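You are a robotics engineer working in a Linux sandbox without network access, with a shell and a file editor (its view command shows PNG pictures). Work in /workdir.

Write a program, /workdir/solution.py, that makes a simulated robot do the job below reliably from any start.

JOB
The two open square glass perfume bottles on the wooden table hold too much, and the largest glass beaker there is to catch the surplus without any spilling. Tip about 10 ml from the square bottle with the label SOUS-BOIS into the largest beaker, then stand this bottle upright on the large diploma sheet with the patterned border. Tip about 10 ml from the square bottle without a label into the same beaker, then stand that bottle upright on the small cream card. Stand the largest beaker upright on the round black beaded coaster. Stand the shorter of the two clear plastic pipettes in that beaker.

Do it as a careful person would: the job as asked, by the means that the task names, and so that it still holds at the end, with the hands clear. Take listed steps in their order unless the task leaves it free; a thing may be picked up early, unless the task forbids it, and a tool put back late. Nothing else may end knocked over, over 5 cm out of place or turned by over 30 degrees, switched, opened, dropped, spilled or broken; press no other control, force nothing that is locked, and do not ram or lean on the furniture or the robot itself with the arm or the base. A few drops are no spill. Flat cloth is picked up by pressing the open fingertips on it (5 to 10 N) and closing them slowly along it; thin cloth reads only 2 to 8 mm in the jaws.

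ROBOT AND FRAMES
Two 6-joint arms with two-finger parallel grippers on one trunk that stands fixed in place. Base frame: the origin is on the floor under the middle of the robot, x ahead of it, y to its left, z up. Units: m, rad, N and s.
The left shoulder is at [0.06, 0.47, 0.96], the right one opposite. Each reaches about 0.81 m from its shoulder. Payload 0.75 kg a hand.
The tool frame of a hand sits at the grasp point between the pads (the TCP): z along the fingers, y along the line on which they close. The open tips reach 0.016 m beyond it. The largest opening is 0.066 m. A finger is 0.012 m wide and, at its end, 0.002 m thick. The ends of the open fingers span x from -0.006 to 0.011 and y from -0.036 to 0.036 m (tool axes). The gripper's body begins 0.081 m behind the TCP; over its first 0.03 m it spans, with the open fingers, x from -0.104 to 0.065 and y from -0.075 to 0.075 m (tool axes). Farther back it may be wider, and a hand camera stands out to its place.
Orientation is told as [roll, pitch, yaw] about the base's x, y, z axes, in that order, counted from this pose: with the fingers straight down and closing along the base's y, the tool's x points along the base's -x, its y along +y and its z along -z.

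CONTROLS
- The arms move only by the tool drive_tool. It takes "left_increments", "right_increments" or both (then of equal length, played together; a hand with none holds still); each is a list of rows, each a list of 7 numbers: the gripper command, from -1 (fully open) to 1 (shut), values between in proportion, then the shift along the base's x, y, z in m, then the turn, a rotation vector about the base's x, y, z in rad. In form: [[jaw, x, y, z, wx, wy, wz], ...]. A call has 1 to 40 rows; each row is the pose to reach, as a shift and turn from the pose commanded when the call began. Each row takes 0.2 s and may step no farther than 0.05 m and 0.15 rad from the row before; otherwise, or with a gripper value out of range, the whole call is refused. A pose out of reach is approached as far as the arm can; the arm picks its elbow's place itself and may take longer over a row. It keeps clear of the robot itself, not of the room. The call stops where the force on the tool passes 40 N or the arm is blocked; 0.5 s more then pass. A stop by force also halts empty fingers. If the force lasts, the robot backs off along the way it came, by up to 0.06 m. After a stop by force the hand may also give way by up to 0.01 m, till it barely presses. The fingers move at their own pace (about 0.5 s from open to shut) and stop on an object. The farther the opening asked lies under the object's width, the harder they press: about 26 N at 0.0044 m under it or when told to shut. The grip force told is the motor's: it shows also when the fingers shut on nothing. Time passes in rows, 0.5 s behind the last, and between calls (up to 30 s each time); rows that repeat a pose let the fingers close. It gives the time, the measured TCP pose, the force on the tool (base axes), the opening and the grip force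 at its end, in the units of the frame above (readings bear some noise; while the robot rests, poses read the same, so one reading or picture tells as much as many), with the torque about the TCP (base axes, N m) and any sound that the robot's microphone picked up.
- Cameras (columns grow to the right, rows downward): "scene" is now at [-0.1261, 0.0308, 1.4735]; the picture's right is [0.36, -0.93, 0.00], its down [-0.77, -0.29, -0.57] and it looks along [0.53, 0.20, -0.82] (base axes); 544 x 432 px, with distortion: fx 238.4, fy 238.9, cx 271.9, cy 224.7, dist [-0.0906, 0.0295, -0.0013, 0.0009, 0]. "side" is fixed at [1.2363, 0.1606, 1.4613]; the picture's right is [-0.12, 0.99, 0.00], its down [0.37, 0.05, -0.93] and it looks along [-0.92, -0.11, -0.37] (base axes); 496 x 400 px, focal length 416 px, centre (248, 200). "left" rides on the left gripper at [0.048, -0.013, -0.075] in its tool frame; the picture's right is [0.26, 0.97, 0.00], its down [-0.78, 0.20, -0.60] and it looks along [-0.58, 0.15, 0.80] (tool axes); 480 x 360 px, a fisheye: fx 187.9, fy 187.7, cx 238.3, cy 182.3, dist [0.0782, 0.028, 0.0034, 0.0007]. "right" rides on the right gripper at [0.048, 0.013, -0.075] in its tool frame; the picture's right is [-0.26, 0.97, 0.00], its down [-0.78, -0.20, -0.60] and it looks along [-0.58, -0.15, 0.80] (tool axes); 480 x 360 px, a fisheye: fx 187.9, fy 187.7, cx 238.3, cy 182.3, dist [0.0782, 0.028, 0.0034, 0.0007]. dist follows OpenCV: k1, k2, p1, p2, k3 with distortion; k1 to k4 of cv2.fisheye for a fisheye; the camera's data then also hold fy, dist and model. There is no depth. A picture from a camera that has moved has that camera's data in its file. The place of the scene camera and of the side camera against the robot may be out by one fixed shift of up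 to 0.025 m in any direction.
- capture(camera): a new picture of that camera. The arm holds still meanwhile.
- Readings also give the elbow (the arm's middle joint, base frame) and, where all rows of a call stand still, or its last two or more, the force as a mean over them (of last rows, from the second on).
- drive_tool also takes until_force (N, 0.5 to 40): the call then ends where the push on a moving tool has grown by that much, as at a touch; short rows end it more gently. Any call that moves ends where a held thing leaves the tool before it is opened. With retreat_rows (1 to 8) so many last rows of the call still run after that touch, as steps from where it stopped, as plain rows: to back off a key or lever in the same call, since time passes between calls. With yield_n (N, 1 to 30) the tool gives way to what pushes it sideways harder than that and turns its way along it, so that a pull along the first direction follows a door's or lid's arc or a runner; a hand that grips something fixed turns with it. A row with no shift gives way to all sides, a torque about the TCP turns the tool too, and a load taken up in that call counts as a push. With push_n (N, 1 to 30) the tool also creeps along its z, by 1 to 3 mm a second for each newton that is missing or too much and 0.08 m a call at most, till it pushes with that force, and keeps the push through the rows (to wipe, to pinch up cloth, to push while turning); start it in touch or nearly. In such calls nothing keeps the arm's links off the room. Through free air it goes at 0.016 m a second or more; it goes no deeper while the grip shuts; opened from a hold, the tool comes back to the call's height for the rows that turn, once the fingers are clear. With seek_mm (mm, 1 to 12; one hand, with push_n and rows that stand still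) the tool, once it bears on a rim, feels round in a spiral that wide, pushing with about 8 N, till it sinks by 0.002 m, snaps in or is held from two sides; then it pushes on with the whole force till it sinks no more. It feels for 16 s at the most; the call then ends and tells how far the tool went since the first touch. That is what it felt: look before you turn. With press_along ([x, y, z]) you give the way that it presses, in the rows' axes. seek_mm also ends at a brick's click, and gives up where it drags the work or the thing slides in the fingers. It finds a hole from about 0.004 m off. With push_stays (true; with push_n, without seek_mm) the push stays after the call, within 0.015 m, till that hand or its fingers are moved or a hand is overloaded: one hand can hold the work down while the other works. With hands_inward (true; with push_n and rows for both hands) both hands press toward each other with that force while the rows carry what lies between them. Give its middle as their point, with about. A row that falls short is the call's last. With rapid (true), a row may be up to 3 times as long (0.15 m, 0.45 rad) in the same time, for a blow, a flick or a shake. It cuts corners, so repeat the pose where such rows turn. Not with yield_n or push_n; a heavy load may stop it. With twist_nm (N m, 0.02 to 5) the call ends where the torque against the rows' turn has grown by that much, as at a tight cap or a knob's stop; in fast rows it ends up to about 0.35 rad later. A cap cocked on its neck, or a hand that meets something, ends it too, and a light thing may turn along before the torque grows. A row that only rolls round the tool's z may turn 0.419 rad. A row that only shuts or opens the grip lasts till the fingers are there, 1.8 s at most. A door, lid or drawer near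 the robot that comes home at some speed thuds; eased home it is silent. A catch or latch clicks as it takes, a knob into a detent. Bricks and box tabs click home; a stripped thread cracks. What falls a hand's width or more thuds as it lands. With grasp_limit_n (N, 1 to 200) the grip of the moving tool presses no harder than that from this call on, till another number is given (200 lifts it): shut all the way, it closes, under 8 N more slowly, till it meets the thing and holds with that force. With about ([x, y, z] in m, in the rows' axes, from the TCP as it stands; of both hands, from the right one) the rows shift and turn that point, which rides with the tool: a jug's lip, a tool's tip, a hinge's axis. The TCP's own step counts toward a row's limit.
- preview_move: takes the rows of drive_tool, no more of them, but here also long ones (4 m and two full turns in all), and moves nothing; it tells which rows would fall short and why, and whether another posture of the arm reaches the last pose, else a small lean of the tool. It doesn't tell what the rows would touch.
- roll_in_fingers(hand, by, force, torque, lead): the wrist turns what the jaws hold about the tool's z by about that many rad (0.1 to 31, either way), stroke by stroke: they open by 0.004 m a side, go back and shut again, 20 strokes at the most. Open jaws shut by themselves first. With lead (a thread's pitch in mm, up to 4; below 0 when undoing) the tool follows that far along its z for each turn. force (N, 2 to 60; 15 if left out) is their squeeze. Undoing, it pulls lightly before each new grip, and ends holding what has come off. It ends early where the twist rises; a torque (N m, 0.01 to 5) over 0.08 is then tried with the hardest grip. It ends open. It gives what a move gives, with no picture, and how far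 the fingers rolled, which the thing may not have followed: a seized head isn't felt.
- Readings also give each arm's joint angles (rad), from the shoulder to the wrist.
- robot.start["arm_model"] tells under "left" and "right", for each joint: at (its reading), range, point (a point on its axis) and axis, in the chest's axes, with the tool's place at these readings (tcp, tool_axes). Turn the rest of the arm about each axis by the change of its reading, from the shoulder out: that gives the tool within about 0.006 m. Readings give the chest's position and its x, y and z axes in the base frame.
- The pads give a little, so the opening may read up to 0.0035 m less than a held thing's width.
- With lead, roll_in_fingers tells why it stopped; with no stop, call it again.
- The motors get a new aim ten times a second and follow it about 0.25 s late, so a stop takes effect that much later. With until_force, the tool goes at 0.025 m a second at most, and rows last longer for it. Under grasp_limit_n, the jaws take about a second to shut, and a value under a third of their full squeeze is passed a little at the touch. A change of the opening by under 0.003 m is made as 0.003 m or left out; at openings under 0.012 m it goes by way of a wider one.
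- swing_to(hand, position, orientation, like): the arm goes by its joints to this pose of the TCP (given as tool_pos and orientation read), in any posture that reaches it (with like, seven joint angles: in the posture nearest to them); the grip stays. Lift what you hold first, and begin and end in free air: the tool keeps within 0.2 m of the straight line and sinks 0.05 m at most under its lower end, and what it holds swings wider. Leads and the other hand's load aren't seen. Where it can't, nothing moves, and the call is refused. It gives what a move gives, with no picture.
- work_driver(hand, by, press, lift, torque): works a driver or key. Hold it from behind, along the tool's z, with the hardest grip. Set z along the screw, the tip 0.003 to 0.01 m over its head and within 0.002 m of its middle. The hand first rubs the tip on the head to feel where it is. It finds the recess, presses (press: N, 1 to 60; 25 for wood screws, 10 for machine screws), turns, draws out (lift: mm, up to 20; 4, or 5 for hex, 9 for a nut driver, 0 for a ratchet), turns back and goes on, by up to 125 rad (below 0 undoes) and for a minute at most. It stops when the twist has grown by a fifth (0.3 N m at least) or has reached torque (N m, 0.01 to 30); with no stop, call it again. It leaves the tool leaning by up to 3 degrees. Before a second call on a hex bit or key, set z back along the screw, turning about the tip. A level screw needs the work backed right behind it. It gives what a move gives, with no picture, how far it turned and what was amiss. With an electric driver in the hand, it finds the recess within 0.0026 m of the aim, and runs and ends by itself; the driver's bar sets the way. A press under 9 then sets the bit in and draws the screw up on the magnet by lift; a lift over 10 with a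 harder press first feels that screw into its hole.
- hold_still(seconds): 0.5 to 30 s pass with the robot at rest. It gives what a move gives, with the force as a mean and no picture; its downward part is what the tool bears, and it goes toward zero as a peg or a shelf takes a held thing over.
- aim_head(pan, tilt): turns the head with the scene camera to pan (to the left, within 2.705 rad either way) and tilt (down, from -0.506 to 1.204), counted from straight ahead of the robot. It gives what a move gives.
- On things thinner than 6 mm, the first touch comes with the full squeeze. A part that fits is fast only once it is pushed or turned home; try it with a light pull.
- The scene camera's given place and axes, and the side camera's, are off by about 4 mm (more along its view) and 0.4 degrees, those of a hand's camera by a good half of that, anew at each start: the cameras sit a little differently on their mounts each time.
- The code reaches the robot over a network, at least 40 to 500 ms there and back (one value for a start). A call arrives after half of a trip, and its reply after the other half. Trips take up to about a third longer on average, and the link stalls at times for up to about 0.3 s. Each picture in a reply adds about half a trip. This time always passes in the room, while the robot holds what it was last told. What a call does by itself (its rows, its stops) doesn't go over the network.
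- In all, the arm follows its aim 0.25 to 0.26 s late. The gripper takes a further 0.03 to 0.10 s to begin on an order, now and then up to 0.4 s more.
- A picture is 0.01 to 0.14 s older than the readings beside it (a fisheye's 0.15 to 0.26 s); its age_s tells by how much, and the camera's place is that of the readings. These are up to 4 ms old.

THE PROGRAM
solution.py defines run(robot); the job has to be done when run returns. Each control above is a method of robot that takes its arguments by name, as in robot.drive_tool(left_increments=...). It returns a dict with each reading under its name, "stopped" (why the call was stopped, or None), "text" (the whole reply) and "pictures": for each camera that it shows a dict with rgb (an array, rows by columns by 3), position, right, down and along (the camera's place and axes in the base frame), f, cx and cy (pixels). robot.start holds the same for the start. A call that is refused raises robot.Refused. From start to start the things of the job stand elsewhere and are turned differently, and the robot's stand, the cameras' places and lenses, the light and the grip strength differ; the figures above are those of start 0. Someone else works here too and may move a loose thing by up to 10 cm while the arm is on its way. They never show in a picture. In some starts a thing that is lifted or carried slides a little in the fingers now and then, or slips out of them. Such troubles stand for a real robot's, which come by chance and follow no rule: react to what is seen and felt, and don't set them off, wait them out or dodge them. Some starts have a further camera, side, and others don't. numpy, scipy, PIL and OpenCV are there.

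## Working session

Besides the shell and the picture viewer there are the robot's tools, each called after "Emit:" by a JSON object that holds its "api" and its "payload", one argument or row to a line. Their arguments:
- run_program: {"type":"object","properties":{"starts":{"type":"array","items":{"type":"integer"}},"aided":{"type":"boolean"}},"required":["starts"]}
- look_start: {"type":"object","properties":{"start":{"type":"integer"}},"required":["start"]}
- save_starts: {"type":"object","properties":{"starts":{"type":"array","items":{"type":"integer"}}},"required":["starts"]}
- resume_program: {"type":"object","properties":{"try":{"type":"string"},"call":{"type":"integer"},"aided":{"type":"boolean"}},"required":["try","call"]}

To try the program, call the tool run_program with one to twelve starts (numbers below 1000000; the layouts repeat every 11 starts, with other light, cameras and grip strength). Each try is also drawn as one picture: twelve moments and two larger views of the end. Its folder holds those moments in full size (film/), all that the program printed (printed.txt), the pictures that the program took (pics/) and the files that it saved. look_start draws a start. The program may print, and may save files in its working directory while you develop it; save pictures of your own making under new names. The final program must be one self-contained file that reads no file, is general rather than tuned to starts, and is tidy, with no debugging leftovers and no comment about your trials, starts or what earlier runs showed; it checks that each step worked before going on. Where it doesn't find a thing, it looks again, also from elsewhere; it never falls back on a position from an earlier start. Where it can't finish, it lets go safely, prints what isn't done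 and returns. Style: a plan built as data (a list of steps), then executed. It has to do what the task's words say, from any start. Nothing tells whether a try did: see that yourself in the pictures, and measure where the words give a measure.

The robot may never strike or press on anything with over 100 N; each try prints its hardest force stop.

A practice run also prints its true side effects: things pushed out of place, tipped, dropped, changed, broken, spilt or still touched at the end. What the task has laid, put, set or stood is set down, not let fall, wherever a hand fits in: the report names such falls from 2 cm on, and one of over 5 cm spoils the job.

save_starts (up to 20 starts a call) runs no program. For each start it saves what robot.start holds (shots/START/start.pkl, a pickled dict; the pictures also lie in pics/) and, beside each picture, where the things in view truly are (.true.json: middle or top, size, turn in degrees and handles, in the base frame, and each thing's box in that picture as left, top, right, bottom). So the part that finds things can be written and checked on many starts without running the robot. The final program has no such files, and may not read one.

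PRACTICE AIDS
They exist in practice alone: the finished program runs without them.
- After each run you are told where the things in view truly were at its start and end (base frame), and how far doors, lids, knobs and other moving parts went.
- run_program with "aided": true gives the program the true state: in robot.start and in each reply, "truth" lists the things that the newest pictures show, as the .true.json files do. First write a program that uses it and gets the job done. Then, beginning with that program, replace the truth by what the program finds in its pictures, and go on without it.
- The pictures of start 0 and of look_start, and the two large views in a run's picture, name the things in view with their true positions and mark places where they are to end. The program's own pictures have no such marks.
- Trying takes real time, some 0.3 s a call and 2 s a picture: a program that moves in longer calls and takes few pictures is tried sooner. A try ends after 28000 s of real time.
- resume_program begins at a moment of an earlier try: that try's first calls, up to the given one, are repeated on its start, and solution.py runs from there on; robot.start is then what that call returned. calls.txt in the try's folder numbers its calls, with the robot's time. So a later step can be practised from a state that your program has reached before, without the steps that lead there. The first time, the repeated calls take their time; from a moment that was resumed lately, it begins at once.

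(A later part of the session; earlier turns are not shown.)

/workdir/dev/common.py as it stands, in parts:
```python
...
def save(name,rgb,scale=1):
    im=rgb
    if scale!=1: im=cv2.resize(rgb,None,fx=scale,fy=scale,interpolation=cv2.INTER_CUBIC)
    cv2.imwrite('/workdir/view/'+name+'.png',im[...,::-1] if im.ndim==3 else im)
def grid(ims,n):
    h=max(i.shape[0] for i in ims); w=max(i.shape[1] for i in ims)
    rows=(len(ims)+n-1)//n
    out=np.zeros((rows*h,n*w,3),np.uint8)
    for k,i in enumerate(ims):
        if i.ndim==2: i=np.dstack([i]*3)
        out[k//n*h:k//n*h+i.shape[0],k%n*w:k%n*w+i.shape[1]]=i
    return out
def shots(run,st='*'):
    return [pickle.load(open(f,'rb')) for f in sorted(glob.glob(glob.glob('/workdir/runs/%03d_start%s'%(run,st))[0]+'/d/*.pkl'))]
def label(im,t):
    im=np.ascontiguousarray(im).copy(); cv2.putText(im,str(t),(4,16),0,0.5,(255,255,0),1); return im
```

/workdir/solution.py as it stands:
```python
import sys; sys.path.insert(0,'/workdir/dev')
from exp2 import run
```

```bash
cd /workdir && cat src/p45_hull.py src/p50_hand.py src/p60_bench.py dev/build.py dev/exp2.py dev/common.py
```

```text
# ---------------------------------------------------------------- room to move

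def finger_corners(opening, side):
    """The corners of one finger in the tool frame."""
    return np.array([[x, side * (opening / 2 + out), z]
                     for z, half, thick in ((0.018, 0.008, 0.003), (-0.048, 0.034, 0.031), (-0.1, 0.034, 0.031))
                     for x in (-half, half) for out in (-0.002, thick)])


FINGER_BALLS = np.array([[0, 0.001, 0.01, 0.007], [0, 0.005, -0.008, 0.012], [-0.011, 0.01, -0.03, 0.012],
                         [0.011, 0.01, -0.03, 0.012], [-0.018, 0.014, -0.055, 0.016], [0.018, 0.014, -0.055, 0.016]])
PALM_BALLS = np.array([[0, y, -0.09, 0.028] for y in np.linspace(-0.055, 0.055, 5)]
                      + [[0.05, y, -0.083, 0.018] for y in (-0.013, 0.013)]
                      + [[-0.09, 0, -0.12, 0.04], [0, 0, -0.13, 0.045], [0, 0, -0.19, 0.05]])


class Space:
    """The room that a hand has with this opening and load, and the postures and paths within it.

    Where it is touching things, those don't count, and fingers and load may reach the table.
    """

    def __init__(self, table, hand, opening, load=None, hold=None, touching=()):
        self.arm, self.table, self.hold = hand.arm, table, hold
        self.tilt = load.grip.tilt if load else None
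        finger = FINGER_BALLS + [0, opening / 2, 0, 0]
        carried = hold.inverse().apply(load.shape.body()) if load else np.zeros((0, 3))
        balls = np.r_[PALM_BALLS, finger, finger * [1, -1, 1, 1], np.pad(carried, ((0, 0), (0, 1)))]
        self.centres, self.radii = balls[:, :3], np.r_[[0.04] * 4, balls[:, 3]]
        self.floor = np.full(len(self.radii), table.z)
        self.floor[4 + len(PALM_BALLS):] -= 0.02 * bool(touching)
        blocks = [(*thing.pose.p[:2], bearing(thing.pose.R[:, 0]), *thing.shape.block(),
                   thing.pose.p[2] + thing.shape.height)
                  for thing in table.things.values() if thing.pose and thing is not load and thing not in touching]
        blocks += [(*other.arm.forward(other.home).p[:2], 0, 0.12, 0.12, 0.12, 2.0)
                   for other in table.hands if other is not hand]
        x, y, turn, self.length, self.width, self.corner, self.top = np.transpose(blocks)[..., None]
        self.place, self.spin = x + 1j * y, np.exp(-1j * turn)

    def margin(self, q):
        """The least distance from hand, forearm and load to anything."""
        elbow, tool = self.arm.chain(q)
        forearm = np.linspace(elbow, tool.p - self.arm.tool * tool.R[:, 2], 4, endpoint=False)
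        x, y, z = np.r_[forearm, tool.apply(self.centres)].T
        local = (x + 1j * y - self.place) * self.spin
        aside = np.hypot(np.maximum(np.abs(local.real) - self.length + self.corner, 0),
                         np.maximum(np.abs(local.imag) - self.width + self.corner, 0)) - self.corner
        above = z - self.top
        gaps = np.where((aside > 0) & (above > 0), np.hypot(aside, above), np.maximum(aside, above)).min(0)
        own_base = np.hypot(x - self.arm.shoulder[0], y - self.arm.shoulder[1]) - 0.07
        gaps[4:] = np.minimum(gaps, np.minimum(own_base, x - self.arm.shoulder[0]))[4:]
        return (np.minimum(np.minimum(gaps, z - self.floor), self.table.fence - x) - self.radii).min()

    def ease(self, poses):
        """From 0 to 1, how roomy the tightest of these tool poses is; below 0 if one is impossible."""
        postures = []
        for pose in poses:
            postures.append(self.arm.inverse(pose))
            if postures[-1] is None or self.arm.comfort(postures[-1]) < 0.04:
                return -1
        if len(postures) > 1 and np.abs(np.diff(postures, axis=0)).max() > 1.2:
            return -1
        return min(1, *(min((self.arm.comfort(q) - 0.04) / 0.2, (self.margin(q) - 0.003) / 0.015) for q in postures))

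    def passable(self, a, b, least):
        for q in np.linspace(a, b, int(np.abs(b - a).max() / 0.05) + 2)[1:]:
            if self.margin(q) < least:
                return False
            if self.tilt and (self.arm.forward(q).R @ self.hold.R.T)[2, 2] < np.cos(self.tilt):
                return False
        return True

    def stopovers(self, q, other):
        """Postures above this one and nearer to the shoulder, also turned toward the other."""
        pose = self.arm.forward(q)
        out = heading(bearing(pose.p - self.arm.shoulder))
        poses = [pose.shifted(lift * UP - back * out) for lift in (0.05, 0.12) for back in (0, 0.07)]
        pitch = np.arctan2(-pose.R[2, 2], -pose.R[2, 0])
        for reach, share in itertools.product((0.28, 0.4), (0, 0.33, 0.66)):
            between = q + share * (other - q)
            azimuth = bearing(self.arm.forward(between).R[:, 1]) - np.pi / 2
            for slope in pitch, np.clip(pitch, 1.0, 1.5):
                axes = hand_axes(azimuth, slope)
                place = self.arm.shoulder + reach * heading(between[0]) + self.arm.tool * axes[:, 2]
                poses.append(Pose(np.r_[place[:2], self.table.z + 0.19], axes))
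        return [q for q in map(self.arm.inverse, poses) if q is not None and self.arm.comfort(q) > 0.04]

    def route(self, start, goal):
        """A short chain of postures from start to goal, each joined to the next in joint space."""
        nodes = [start, goal] + self.stopovers(start, goal) + self.stopovers(goal, start)
        least = min(0.03, self.margin(start) - 0.003, self.margin(goal) - 0.003)

        def cost(a, b):
            return np.linalg.norm((nodes[a] - nodes[b]) * [1, 1, 1, 0.4, 0.4, 0.3]) + 0.1

        queue, reached = [(0, 0, [0])], set()
        while queue:
            _, spent, chain = heapq.heappop(queue)
            last = chain[-1]
            if last in reached or last and not self.passable(nodes[chain[-2]], nodes[last], least):
                continue
            if last == 1:
                return [nodes[n] for n in chain[1:]]
            reached.add(last)
            for n in set(range(len(nodes))) - reached:
                heapq.heappush(queue, (spent + cost(last, n) + cost(n, 1), spent + cost(last, n), chain + [n]))
        return None


# ---------------------------------------------------------------- moving a hand

class Trouble(Exception):
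    """A step didn't work out."""


class Hand:
    """One arm and its gripper. Commands lead the soft joints by their sag and their friction."""
    FRICTION = np.array([0.0015, 0.012, 0.006, 0.001, 0.002, 0.001])
    WIDEST = 0.066

    def __init__(self, robot, side):
        self.robot, self.side, self.arm = robot, side, Kinematics(robot.start, side)
        self.read(robot.start)
        self.aim = self.home = self.readings
        self.sag, self.way = np.zeros(6), np.zeros(6)
        self.opening, self.load, self.hold = self.WIDEST, None, None

    def read(self, reply):
        self.readings = self.arm.inverse(told_pose(reply, self.side))
        self.gap = reply[self.side + "_finger_gap"]

    @property
    def joints(self):
        return self.readings + self.arm.offsets

    @property
    def pose(self):
        return self.arm.forward(self.joints)

    def posture(self, pose):
        posture = self.arm.inverse(pose)
        if posture is None:
            raise Trouble(f"a pose is beyond the {self.side} arm's reach")
        return posture

    def rows_between(self, a, b):
        """The number of the longest rows allowed that lead from one posture to another."""
        step = self.arm.forward(b).offset_from(self.arm.forward(a))
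        return max(np.linalg.norm(step[:3]) / 0.047, np.linalg.norm(step[3:]) / 0.14)

    def send(self, aims, **options):
        rows = [self.aim]
        for aim in aims:
            rows += list(np.linspace(rows[-1], aim, int(self.rows_between(rows[-1], aim)) + 2)[1:])
        jaw = 1 - 2 * self.opening / self.WIDEST
        for first in range(1, len(rows), 40):
            origin, part = self.arm.forward(self.aim), rows[first:first + 40]
            increments = [[jaw, *map(float, self.arm.forward(q).offset_from(origin))] for q in part]
            reply = self.robot.drive_tool(**{self.side + "_increments": increments}, **options)
            self.read(reply)
            self.aim = part[-1]
            if reply["stopped"]:
                self.aim, self.sag, self.way = self.readings, np.zeros(6), np.zeros(6)
                raise Trouble(f"the {self.side} arm stopped: {reply['stopped']}")

    def follow(self, postures, pace=0.6, touching=False):
        """Glide through these postures, at most at this share of the full speed."""
        postures = np.array([self.joints, *postures])
        length = np.cumsum([0] + [self.rows_between(a, b) + 1e-6 for a, b in zip(postures, postures[1:])])
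        share = np.linspace(0, 1, int(1.5 * length[-1] / pace) + 3)[1:]
        way_points = np.transpose([np.interp(share ** 2 * (3 - 2 * share) * length[-1], length, joint)
                                   for joint in postures.T])
        aims = []
        for before, q in zip([postures[0], *way_points], way_points):
            self.way = np.clip(self.way + (q - before) / 0.0015, -1, 1)
            aims.append(q - self.arm.offsets - self.sag + self.FRICTION * self.way)
        self.send(aims + aims[-1:])
        if not touching:
            self.sag = self.readings - self.aim + self.FRICTION * self.way

    def slide(self, pose, pace=0.25, touching=False):
        """Move the tool to a pose in a straight line."""
        start = self.pose
        step = pose.offset_from(start)
        self.follow([self.posture(start.nudged(step * share)) for share in np.linspace(0, 1, 9)[1:]], pace, touching)

    def settle(self, pose, tolerance=0.002):
        """Correct what is left of the tool's error at a pose."""
        for _ in range(4):
            if np.linalg.norm(self.pose.offset_from(pose) * [1, 1, 1, 0.1, 0.1, 0.1]) > tolerance:
                self.slide(pose)

    def grip(self, opening):
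        self.opening = opening
        self.send([self.aim] * 4)


# ---------------------------------------------------------------- knowing the table

class Table:
    """The table and its things, with the moving and looking that keeps this knowledge fresh."""

    def __init__(self, robot, things):
        self.robot, self.things = robot, {thing.name: thing for thing in things}
        self.hands = [Hand(robot, side) for side in SIDES]
        self.z = self.fence = self.grain = self.head_pose = None

    def alike(self, shape):
        return [thing for thing in self.things.values() if thing.shape is shape]

    def holder(self, thing):
        return next((hand for hand in self.hands if hand.load is thing), None)

    def space(self, hand, touching=()):
        return Space(self, hand, hand.gap, hand.load, hand.hold, touching)

    def travel(self, hand, posture):
        route = self.space(hand).route(hand.joints, posture)
        if route is None:
            raise Trouble(f"no way for the {hand.side} arm")
        corners = [hand.joints, *route]
        hand.follow([q for a, b in zip(corners, corners[1:]) for q in np.linspace(a, b, 12)[1:]],
                    0.45 if hand.load else 0.85)

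    def park(self, hand):
        if np.abs(hand.readings - hand.home).max() > 0.1:
            self.travel(hand, hand.home + hand.arm.offsets)

    def go(self, hand, pose):
        """Bring the tool to a pose through free air, with the other arm out of the way."""
        for other in self.hands:
            if other is not hand:
                self.park(other)
        self.travel(hand, hand.posture(pose))

    def look(self, hand):
        view = View(self.robot.capture(camera=hand.side)["pictures"][hand.side], hand.arm)
        tool = view.pose @ hand.arm.lens().inverse()
        for side in -1, 1:
            view.hide(tool.apply(finger_corners(hand.gap, side)))
        if hand.load:
            view.hide((tool @ hand.hold.inverse()).apply(hand.load.shape.body()[::2] * [1.1, 1.1, 1]))
        if self.grain:
            self.grain.locate(view, 3, 0.0015, 0.004)
        return view

    def look_down(self):
        view = View(self.robot.capture(camera="scene")["pictures"]["scene"])
        view.pose = self.head_pose or view.told
        return view

    def viewpoints(self, hand, target, distance, slopes):
        """Tool poses from which the hand's camera looks down at the target past its fingers."""
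        space, poses = self.space(hand), []
        for azimuth, slope in itertools.product(np.arange(0, 2 * np.pi, np.pi / 12), slopes):
            axes, sight = hand_axes(azimuth, slope + 0.15), hand_axes(azimuth, slope)[:, 2]
            pose = Pose(target - distance * sight - axes @ hand.arm.mount.p, axes)
            q = hand.arm.inverse(pose)
            if q is not None and hand.arm.comfort(q) > 0.12 and space.margin(q) > 0.03:
                poses.append(pose)
        return poses

    def overview(self):
        """The head's picture of the job, and the rough poses of coaster, diploma and card in it."""
        head = View(self.robot.start["pictures"]["scene"])
        for pan in 0, 0.5, -0.5, None:
            coaster = guess_coaster(head)
            if coaster:
                low, high = coaster.p[:2] - [0.25, 0.55], coaster.p[:2] + [0.3, 0.55]
                sheets = {shape: detect(shape, [head], low, high, coaster.p[2])[0] for shape in (DIPLOMA, CARD)}
                if all(fit > shape.least for shape, (fit, _) in sheets.items()):
                    return head, [coaster] + [pose for _, pose in sheets.values()]
            if pan is not None:
                self.robot.aim_head(pan=pan, tilt=0.9)
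                head = self.look_down()
        raise Trouble("the job's table isn't in sight")

    def tour(self, hand, targets, count):
        """Pictures of the targets from postures that are as unlike each other as can be."""
        poses = [pose for target in targets
                 for pose in self.viewpoints(hand, target, 0.27, (0.85, 1.1, 1.35, 1.85, 2.1))]
        traits = np.array([np.r_[hand.posture(pose) * [1.5, 1, 1, 0.7, 0.7, 0.5], 3 * pose.p] for pose in poses])
        if len(poses) < count:
            raise Trouble(f"the {hand.side} arm can't see the table")
        chosen = [np.linalg.norm(traits - traits.mean(0), axis=1).argmin()]
        while len(chosen) < count:
            chosen.append(np.linalg.norm(traits[:, None] - traits[chosen], axis=-1).min(1).argmax())
        views = []
        for n in sorted(chosen, key=lambda n: traits[n, 5]):
            self.go(hand, poses[n])
            views.append(self.look(hand))
        self.park(hand)
        return views

    def survey(self):
        """Calibrate the arms on the table and find all things."""
        head, marks = self.overview()
        places = np.array([pose.p for pose in marks])
        low, high, z = places.min(0)[:2], places.max(0)[:2], places[0, 2]
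        self.z, self.fence = z + BEAKER.height, high[0] + 0.1
        targets = [np.array([0.7 * low[0] + 0.3 * high[0], y, z]) for y in np.linspace(low[1] - 0.15, high[1], 5)]
        views = [view for hand in self.hands for view in self.tour(hand, targets, 9)]
        for shift in -0.01, 0.015, -0.04:
            grain, share = calibrate([hand.arm for hand in self.hands], head, views,
                                     low - [0.14, 0.28], high + [0.2, 0.2], z + shift)
            if share > 0.7:
                break
        else:
            raise Trouble("the hands' pictures don't match the head's")
        self.grain, self.z, self.head_pose = grain, grain.z, head.pose
        self.window = low - [0.14, 0.28], high + [0.08, 0.2]
        for shape in dict.fromkeys(thing.shape for thing in self.things.values()):
            things = self.alike(shape)
            for thing, (fit, pose) in zip(things, self.candidates(things, [head, *views], *self.window)):
                thing.pose, thing.fit = pose, fit
        self.fence = 0.065 + max(thing.pose.apply(thing.shape.body())[:, 0].max() for thing in self.things.values())
        return [head, *views]

    def candidates(self, things, views, low, high):
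        """The best places for these things of one shape that no other thing of their looks has taken."""
        shape = things[0].shape
        others = [other.pose.apply(other.shape.body()) for other in self.things.values()
                  if other.pose and other.shape is not shape and other.shape.looks == shape.looks
                  and not self.holder(other)]
        return [(fit, pose) for fit, pose in detect(shape, views, low, high, self.z, len(things) + 3)
                if all(np.linalg.norm((points - pose.p)[:, :2], axis=1).min() > 0.025 for points in others)]
import glob,sys
src=''.join(open(f).read() for f in sorted(glob.glob('/workdir/src/p*.py')))
open('/workdir/dev/sol.py','w').write(src)
from sol import *
import sol,pickle,os,time,sys
np.set_printoptions(precision=3,suppress=True,linewidth=200)
def things(): return [Thing('diploma',DIPLOMA),Thing('card',CARD),Thing('coaster',COASTER),Thing('long',LONG_PIPETTE),Thing('pipette',SHORT_PIPETTE),Thing('beaker',BEAKER),Thing('A',BOTTLE),Thing('B',BOTTLE)]
def run(robot):
    sys.stdout=open('log.txt','w',buffering=1); t=time.time()
    T=Table(robot,things()); cal=sol.calibrate
    def cal2(*a):
        t=time.time(); g,s=cal(*a); print('cal',a[-1],g.z,s,time.time()-t); return g,s
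    sol.calibrate=cal2
    V=T.survey(); print('time',time.time()-t,T.z,T.fence)
    for h in T.hands: print(h.arm.offsets*1000,h.arm.mount_error*1000,np.std([v.pose.offset_from(h.arm.camera(v.readings)) for v in V if v.arm is h.arm],0)*1000)
    for k in T.things.values(): print(k.name,k.fit,k.pose.p,np.degrees(bearing(k.pose.R[:,0])))
    L=[]
    for b in T.alike(BOTTLE):
        for sg in (1,-1):
            n=sg*b.pose.R[:,1]; c=b.pose.p+0.028*UP+0.017*n
            opts=[(h,P) for h in T.hands for d in (0.16,0.21) for P in T.viewpoints(h,c,d,(0.55,0.75,0.95,1.15,2.0,2.3))]
            def qual(o):
                e=(o[1]@o[0].arm.mount).p-c; return e@n/(e@e)
            h,P=max(opts,key=qual); T.go(h,P); L.append((b.name,sg,qual((h,P)),T.look(h))); print(L[-1][:3],h.side)
    pickle.dump((T.things,T.z,[h.arm for h in T.hands],V,L,T.grain),open('survey.pkl','wb'))
    print('time',time.time()-t)
import pickle, json, glob, os, numpy as np, cv2
def truth(s):
    out={}
    for f in glob.glob(f'/workdir/shots/{s}/pics/*.true.json'):
        for t in json.load(open(f))['things']:
            out[t['name']]=t
    return out
def start(s): return pickle.load(open(f'/workdir/shots/{s}/start.pkl','rb'))
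def save(name,rgb,scale=1):
    im=rgb
    if scale!=1: im=cv2.resize(rgb,None,fx=scale,fy=scale,interpolation=cv2.INTER_CUBIC)
    cv2.imwrite('/workdir/view/'+name+'.png',im[...,::-1] if im.ndim==3 else im)
def grid(ims,n):
    h=max(i.shape[0] for i in ims); w=max(i.shape[1] for i in ims)
    rows=(len(ims)+n-1)//n
    out=np.zeros((rows*h,n*w,3),np.uint8)
    for k,i in enumerate(ims):
        if i.ndim==2: i=np.dstack([i]*3)
        out[k//n*h:k//n*h+i.shape[0],k%n*w:k%n*w+i.shape[1]]=i
    return out
def shots(run,st='*'):
    return [pickle.load(open(f,'rb')) for f in sorted(glob.glob(glob.glob('/workdir/runs/%03d_start%s'%(run,st))[0]+'/d/*.pkl'))]
def label(im,t):
    im=np.ascontiguousarray(im).copy(); cv2.putText(im,str(t),(4,16),0,0.5,(255,255,0),1); return im
```

```bash
cd /workdir && ls runs runs/007_start2 runs/00[34]* view | head -120; cat dev/exp1.py; cat shots/0/pics/000_scene.true.json | head -c 4000
```

```text
runs:
002_start0
003_start0
004_start0
005_start0
005_start1
005_start6
005_start8
006_start0
007_start2
007_start3
007_start5
007_start9

runs/003_start0:
calls.txt
cmd.pkl
d
film
film.png
pics
printed.txt
solution.py

runs/004_start0:
calls.txt
cmd.pkl
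d
film
film.png
pics
printed.txt
solution.py

runs/007_start2:
calls.txt
film
film.png
log.txt
pics
printed.txt
solution.py
survey.pkl

view:
a.png
b.png
c.png
g.png
from sol import *
import pickle,os
np.set_printoptions(precision=1,suppress=True,linewidth=200)
def run(robot):
    H={s:Hand(robot,s) for s in HANDS}; rng=np.random.default_rng(1); os.makedirs('d',exist_ok=True)
    log=open('log.txt','w')
    def seg(a,b): return list(np.linspace(a,b,12)[1:])
    def go(h,P,n=0,pace=0.6):
        q=h.arm.inverse(P); h.follow(seg(h.joints,q),pace)
        for k in range(n+1):
            print(h.side,k,(h.pose.offset_from(P)*1000),(h.joints-q)*1000,'sag',h.sag*1000,h.way,file=log)
            if k<n: h.follow([q],0.3)
    h=H['right']
    for i in range(7):
        while 1:
            b=rng.uniform(-0.3,0.5); r=rng.uniform(0.35,0.7)
            P=Pose(h.arm.shoulder+r*heading(b)+[0,0,0.12],hand_axes(b+rng.uniform(-1,1),rng.uniform(0.7,1.4)))
            q=h.arm.inverse(P); q2=h.arm.inverse(P.shifted(0.06*UP))
            if q is not None and q2 is not None and h.arm.comfort(q)>0.1 and h.arm.comfort(q2)>0.1 and P.p[0]<0.55 and P.p[1]<-0.25: break
        print('--',P.p*1000,file=log)
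        go(h,P.shifted(-0.06*P.R[:,2]),2); go(h,P,3,0.25); go(h,P.shifted(0.06*UP),1,0.25)
    n=0
    def cap(c):
        nonlocal n
        pic=robot.capture(camera=c)['pictures'][c]
        pickle.dump(dict(pic=pic,cam=c,q={s:H[s].readings for s in HANDS}),open('d/%03d.pkl'%n,'wb')); n+=1
    go(H['left'],Pose(np.array([0.33,0.10,1.25]),hand_axes(-1.35,0.35)))
    for az in (np.pi/2-np.pi/2,np.pi/2,np.pi-0.4,-np.pi/2+0.5):
        go(h,Pose(np.array([0.36,-0.17,1.13]),hand_axes(az,np.pi/2))); cap('left')
    h.grip(0.0); cap('left'); cap('right'); h.grip(0.034); cap('right');  h.grip(0.066); cap('right')
{"time_s": 0.0, "things": [{"name": "Sous-Bois perfume bottle", "centre": [0.328, 0.284, 0.975], "size": [0.058, 0.034, 0.071], "yaw": -48.0, "tilt": 0, "foot_top_z": [0.94, 1.011], "box": [233, 167, 256, 193]}, {"name": "large glass beaker", "centre": [0.427, 0.05, 0.988], "size": [0.072, 0.072, 0.095], "yaw": -90.0, "tilt": 0, "foot_top_z": [0.94, 1.035], "box": [317, 152, 352, 193]}, {"name": "diploma card", "centre": [0.407, 0.462, 0.94], "size": [0.205, 0.147, 0.001], "yaw": -178.0, "tilt": 0, "foot_top_z": [0.94, 0.941], "box": [173, 136, 240, 185]}, {"name": "unlabelled perfume bottle", "centre": [0.416, 0.338, 0.975], "size": [0.058, 0.034, 0.071], "yaw": 0.0, "tilt": 0, "foot_top_z": [0.94, 1.011], "box": [231, 145, 249, 171]}, {"name": "scent test card", "centre": [0.52, 0.16, 0.94], "size": [0.09, 0.055, 0.001], "yaw": -90.0, "tilt": 0, "foot_top_z": [0.94, 0.941], "box": [288, 150, 318, 166]}, {"name": "beaded black coaster", "centre": [0.394, 0.17, 0.951], "size": [0.125, 0.125, 0.021], "yaw": -176.0, "tilt": 0, "foot_top_z": [0.94, 0.961], "box": [268, 165, 309, 196]}, {"name": "short plastic pipette", "centre": [0.442, 0.001, 0.945], "size": [0.013, 0.013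, 0.156], "yaw": -90.0, "tilt": 88, "foot_top_z": [0.934, 0.956], "box": [338, 169, 352, 204]}, {"name": "perfume bottle cap", "centre": [0.35, 0.6, 0.952], "size": [0.028, 0.028, 0.024], "yaw": -90.0, "tilt": 0, "foot_top_z": [0.94, 0.964], "box": [157, 152, 168, 162]}, {"name": "long plastic pipette", "centre": [0.525, 0.546, 0.947], "size": [0.02, 0.02, 0.299], "yaw": -177.0, "tilt": 89, "foot_top_z": [0.93, 0.963], "box": [168, 121, 239, 141]}, {"name": "small glass funnel", "centre": [0.606, 0.417, 0.985], "size": [0.048, 0.045, 0.09], "yaw": -90.0, "tilt": 180, "foot_top_z": [0.94, 1.03], "box": [238, 105, 250, 132]}, {"name": "long glass funnel", "centre": [0.675, 0.413, 1.045], "size": [0.075, 0.071, 0.21], "yaw": -90.0, "tilt": 180, "foot_top_z": [0.94, 1.15], "box": [244, 61, 262, 124]}]}
```

View /workdir/start0/pics/000_scene.png

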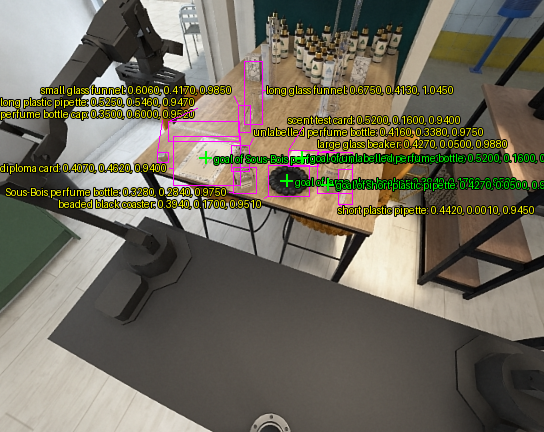

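```bash
cd /workdir && cat runs/004_start0/printed.txt | tail -30; cat runs/004_start0/solution.py | head -60; ls runs/004_start0/d runs/003_start0/d; cd dev; python -c "
from common import *
S=shots(4); print([ (s.get('cam'),list(s.keys())) for s in S][:2], len(S))
save('a',grid([label(s['pic']['rgb'],str(i)+s['cam']) for i,s in enumerate(S)][:16],4),0.9)
"
```

```text
left t3.8 p [0.2967 0.3188 1.0202] e [-1.1  1.3  3.6] [-0.26 -0.59 -0.23] q [ 0.278 -0.705  2.534  0.71   0.665 -0.99 ] F [-0.5, 4.1, 6.9] gap 0.066 0.1 []
left t5.3 p [0.3253 0.2855 0.9783] e [-2.7  1.5  1.3] [-0.35 -0.31 -0.19] q [ 0.41  -0.469  2.546  0.922  0.407 -1.175] F [-1.2, 4.0, 5.0] gap 0.066 0.2 []
left t7.1 p [0.3257 0.2847 0.9773] e [-2.3  0.7  0.3] [-0.4  -0.26 -0.27] q [ 0.412 -0.464  2.548  0.935  0.403 -1.185] F [-1.5, -1.5, 2.5] gap 0.0338 26.1 []
left t8.9 p [0.3274 0.284  1.0944] e [ -0.6   0.  -12.6] [ 0.17  1.5  -0.21] q [ 0.412 -0.576  2.196  0.459  0.798 -0.62 ] F [2.8, -2.0, -9.5] gap 0.0338 25.8 []
right t14.0 p [ 0.4699 -0.0433  1.0828] e [-0.1 -3.3 -7.2] [-0.46  0.68 -0.38] q [ 0.564  0.478  1.1    0.894  1.134 -1.237] F [-19.4, -11.6, -7.6] gap 0.066 0.0 []
left t20.1 p [0.398  0.0233 1.1077] e [-0.4 -0.9 -2.4] [ 0.89 -0.27  0.59] q [ 0.644  0.253  1.667  1.689  0.895 -0.478] F [0.9, -2.2, 4.4] gap 0.0338 26.0 []
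left t22.1 p [0.3973 0.0234 1.1128] e [-1.5 -1.2 -3.2] [ 1.08 -0.1   0.57] q [ 0.639  0.272  1.696  1.843  0.962 -0.48 ] F [1.0, -1.6, 4.0] gap 0.0338 25.8 []
90 [{'name': 'Sous-Bois perfume bottle', 'centre': [0.383, 0.014, 1.099], 'size': [0.058, 0.034, 0.071], 'yaw': -49.0, 'tilt': 88, 'foot_top_z': [1.08, 1.118]}, {'name': 'large glass beaker', 'centre': [0.427, 0.05, 0.988], 'size': [0.072, 0.072, 0.095], 'yaw': -90.0, 'tilt': 0, 'foot_top_z': [0.94, 1.035]}]
left t24.0 p [0.3988 0.0236 1.1131] e [-0.2 -1.2 -4.7] [1.1  0.17 0.85] q [ 0.637  0.279  1.709  1.897  0.979 -0.483] F [1.5, -2.7, 3.7] gap 0.0338 25.4 []
93 [{'name': 'Sous-Bois perfume bottle', 'centre': [0.383, 0.014, 1.1], 'size': [0.058, 0.034, 0.071], 'yaw': -49.0, 'tilt': 92, 'foot_top_z': [1.081, 1.119]}, {'name': 'large glass beaker', 'centre': [0.427, 0.05, 0.988], 'size': [0.072, 0.072, 0.095], 'yaw': -90.0, 'tilt': 0, 'foot_top_z': [0.94, 1.035]}]
left t25.9 p [0.3993 0.0235 1.1168] e [-0.1 -1.6 -2.7] [ 1.26 -0.07  0.74] q [ 0.637  0.286  1.71   1.932  0.997 -0.473] F [1.1, -1.0, 4.3] gap 0.0338 25.6 []
96 [{'name': 'Sous-Bois perfume bottle', 'centre': [0.383, 0.014, 1.103], 'size': [0.058, 0.034, 0.071], 'yaw': -49.0, 'tilt': 95, 'foot_top_z': [1.083, 1.124]}, {'name': 'large glass beaker', 'centre': [0.427, 0.05, 0.988], 'size': [0.072, 0.072, 0.095], 'yaw': -90.0, 'tilt': 0, 'foot_top_z': [0.94, 1.035]}]
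left t28.1 p [0.3991 0.0246 1.1182] e [-0.7 -0.9 -3. ] [ 1.02 -0.04  0.69] q [ 0.637  0.293  1.723  1.983  1.025 -0.475] F [0.3, -1.2, 3.6] gap 0.0335 25.8 []
99 [{'name': 'Sous-Bois perfume bottle', 'centre': [0.383, 0.014, 1.105], 'size': [0.058, 0.034, 0.071], 'yaw': -49.0, 'tilt': 98, 'foot_top_z': [1.083, 1.128]}, {'name': 'large glass beaker', 'centre': [0.427, 0.05, 0.988], 'size': [0.072, 0.072, 0.095], 'yaw': -90.0, 'tilt': 0, 'foot_top_z': [0.94, 1.035]}]
left t29.9 p [0.4008 0.0248 1.1194] e [ 0.6 -1.1 -3.5] [ 1.25 -0.16  0.77] q [ 0.637  0.3    1.728  2.025  1.04  -0.469] F [1.2, -2.2, 5.3] gap 0.0335 26.1 []
102 [{'name': 'Sous-Bois perfume bottle', 'centre': [0.385, 0.014, 1.107], 'size': [0.058, 0.034, 0.071], 'yaw': -49.0, 'tilt': 101, 'foot_top_z': [1.083, 1.131]}, {'name': 'large glass beaker', 'centre': [0.427, 0.05, 0.988], 'size': [0.072, 0.072, 0.095], 'yaw': -90.0, 'tilt': 0, 'foot_top_z': [0.94, 1.035]}]
left t35.3 p [0.4221 0.0405 1.0982] e [  2.5  -2.8 -27.8] [ 2.09  1.77 -0.04] q [ 0.881  0.201  1.388 -0.047  0.752  0.063] F [-0.2, 0.5, -9.9] gap 0.0335 25.6 []
left t38.5 p [0.3295 0.2811 1.1026] e [ 1.5 -2.9 -4.4] [ 0.46  0.41 -0.19] q [ 0.429 -0.572  2.171  0.429  0.794 -0.595] F [8.5, -5.3, 2.7] gap 0.0335 25.5 []
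left t50.6 p [0.3298 0.1232 1.1379] e [-0.2 -0.9 -1.2] [0.94 0.5  0.72] q [ 0.644  0.063  2.292  2.517  1.431 -0.391] F [1.4, 0.8, 4.3] gap 0.0335 25.3 []
left t58.3 p [0.3304 0.2818 1.1025] e [ 2.4 -2.2 -4.5] [ 0.42  0.38 -0.13] q [ 0.426 -0.572  2.173  0.435  0.792 -0.6  ] F [9.6, -5.5, 3.0] gap 0.0335 26.0 []
import sys; sys.path.insert(0,'/workdir/dev')
from kin import *
def run(robot):
    d=Dev(robot); T={t['name']:t for t in robot.start['truth']}
    b=np.array(T['Sous-Bois perfume bottle']['centre']); k=np.array(T['large glass beaker']['centre'])
    az=np.radians(-48); a=np.array([np.cos(az),np.sin(az),0]); s=np.cross(UP,a)
    R=tool_R(az,0.72); g=b+[0,0,0.002]
    d.path('left',[(g-0.06*a+0.12*UP,R),(g-0.06*R[:,2],R)])
    d.go('left',g,R,v=0.015)
    d.go('left',g,R,jaw=1,hold=3)
    d.go('left',g+0.13*UP,R); d.cap('left')
    d.path('right',[([0.40,-0.2,1.16],tool_R(1.0,1.0)),([0.47,-0.04,1.09],tool_R(1.6,0.6))]); d.cap('right')
    sg=-1
    def pose(th,dx=0):
        Q=rot(a*th*sg); lip=np.array([k[0],k[1],1.11])+0.004*s*sg+dx*a
        l0=np.array([0,0,0.034])-0.006*s*sg
        return lip-Q@l0, Q@R
    d.path('left',[(pose(0)[0]+0.05*UP,R),(pose(0.6)[0]+0.03*UP,pose(0.6)[1]),pose(1.4)])
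    for th in (90,93,96,99,102):
        d.go('left',*pose(np.radians(th)),w=0.03); d.cap('right'); d.cap('left'); 
        print(th,[t for t in d.truth if 'Sous' in t['name'] or 'large' in t['name']])
    d.path('left',[pose(1.0),(pose(0.6)[0]+0.03*UP,pose(0.6)[1]),(pose(0)[0]+0.05*UP,R)]); d.cap('left'); d.cap('right')
    d.go('left',g+0.13*UP,R); d.cap('left')
    d.path('left',[(pose(0,-0.12)[0]+0.05*UP,R),pose(1.4,-0.12),pose(2.4,-0.12)],hold=20); d.cap('right'); d.cap('left')
    d.path('left',[pose(1.4,-0.12),(pose(0,-0.12)[0]+0.05*UP,R),(g+0.13*UP,R)]); d.cap('left')
    d.done()
runs/003_start0/d:
000_left.pkl
001_left.pkl
002_left.pkl
003_left.pkl
004_right.pkl
005_left.pkl
006_right.pkl
007_left.pkl
008_right.pkl
009_left.pkl
010_right.pkl
011_left.pkl
012_right.pkl
013_left.pkl
014_right.pkl
015_left.pkl
016_right.pkl
017_left.pkl
018_right.pkl
019_left.pkl
020_right.pkl
021_left.pkl

runs/004_start0/d:
000_left.pkl
001_right.pkl
002_right.pkl
003_left.pkl
004_right.pkl
005_left.pkl
006_right.pkl
007_left.pkl
008_right.pkl
009_left.pkl
010_right.pkl
011_left.pkl
012_left.pkl
013_right.pkl
014_left.pkl
015_right.pkl
016_left.pkl
017_left.pkl
[('left', ['pic', 'cam', 'r', 'truth', 'cmd', 'tag']), ('right', ['pic', 'cam', 'r', 'truth', 'cmd', 'tag'])] 18
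```

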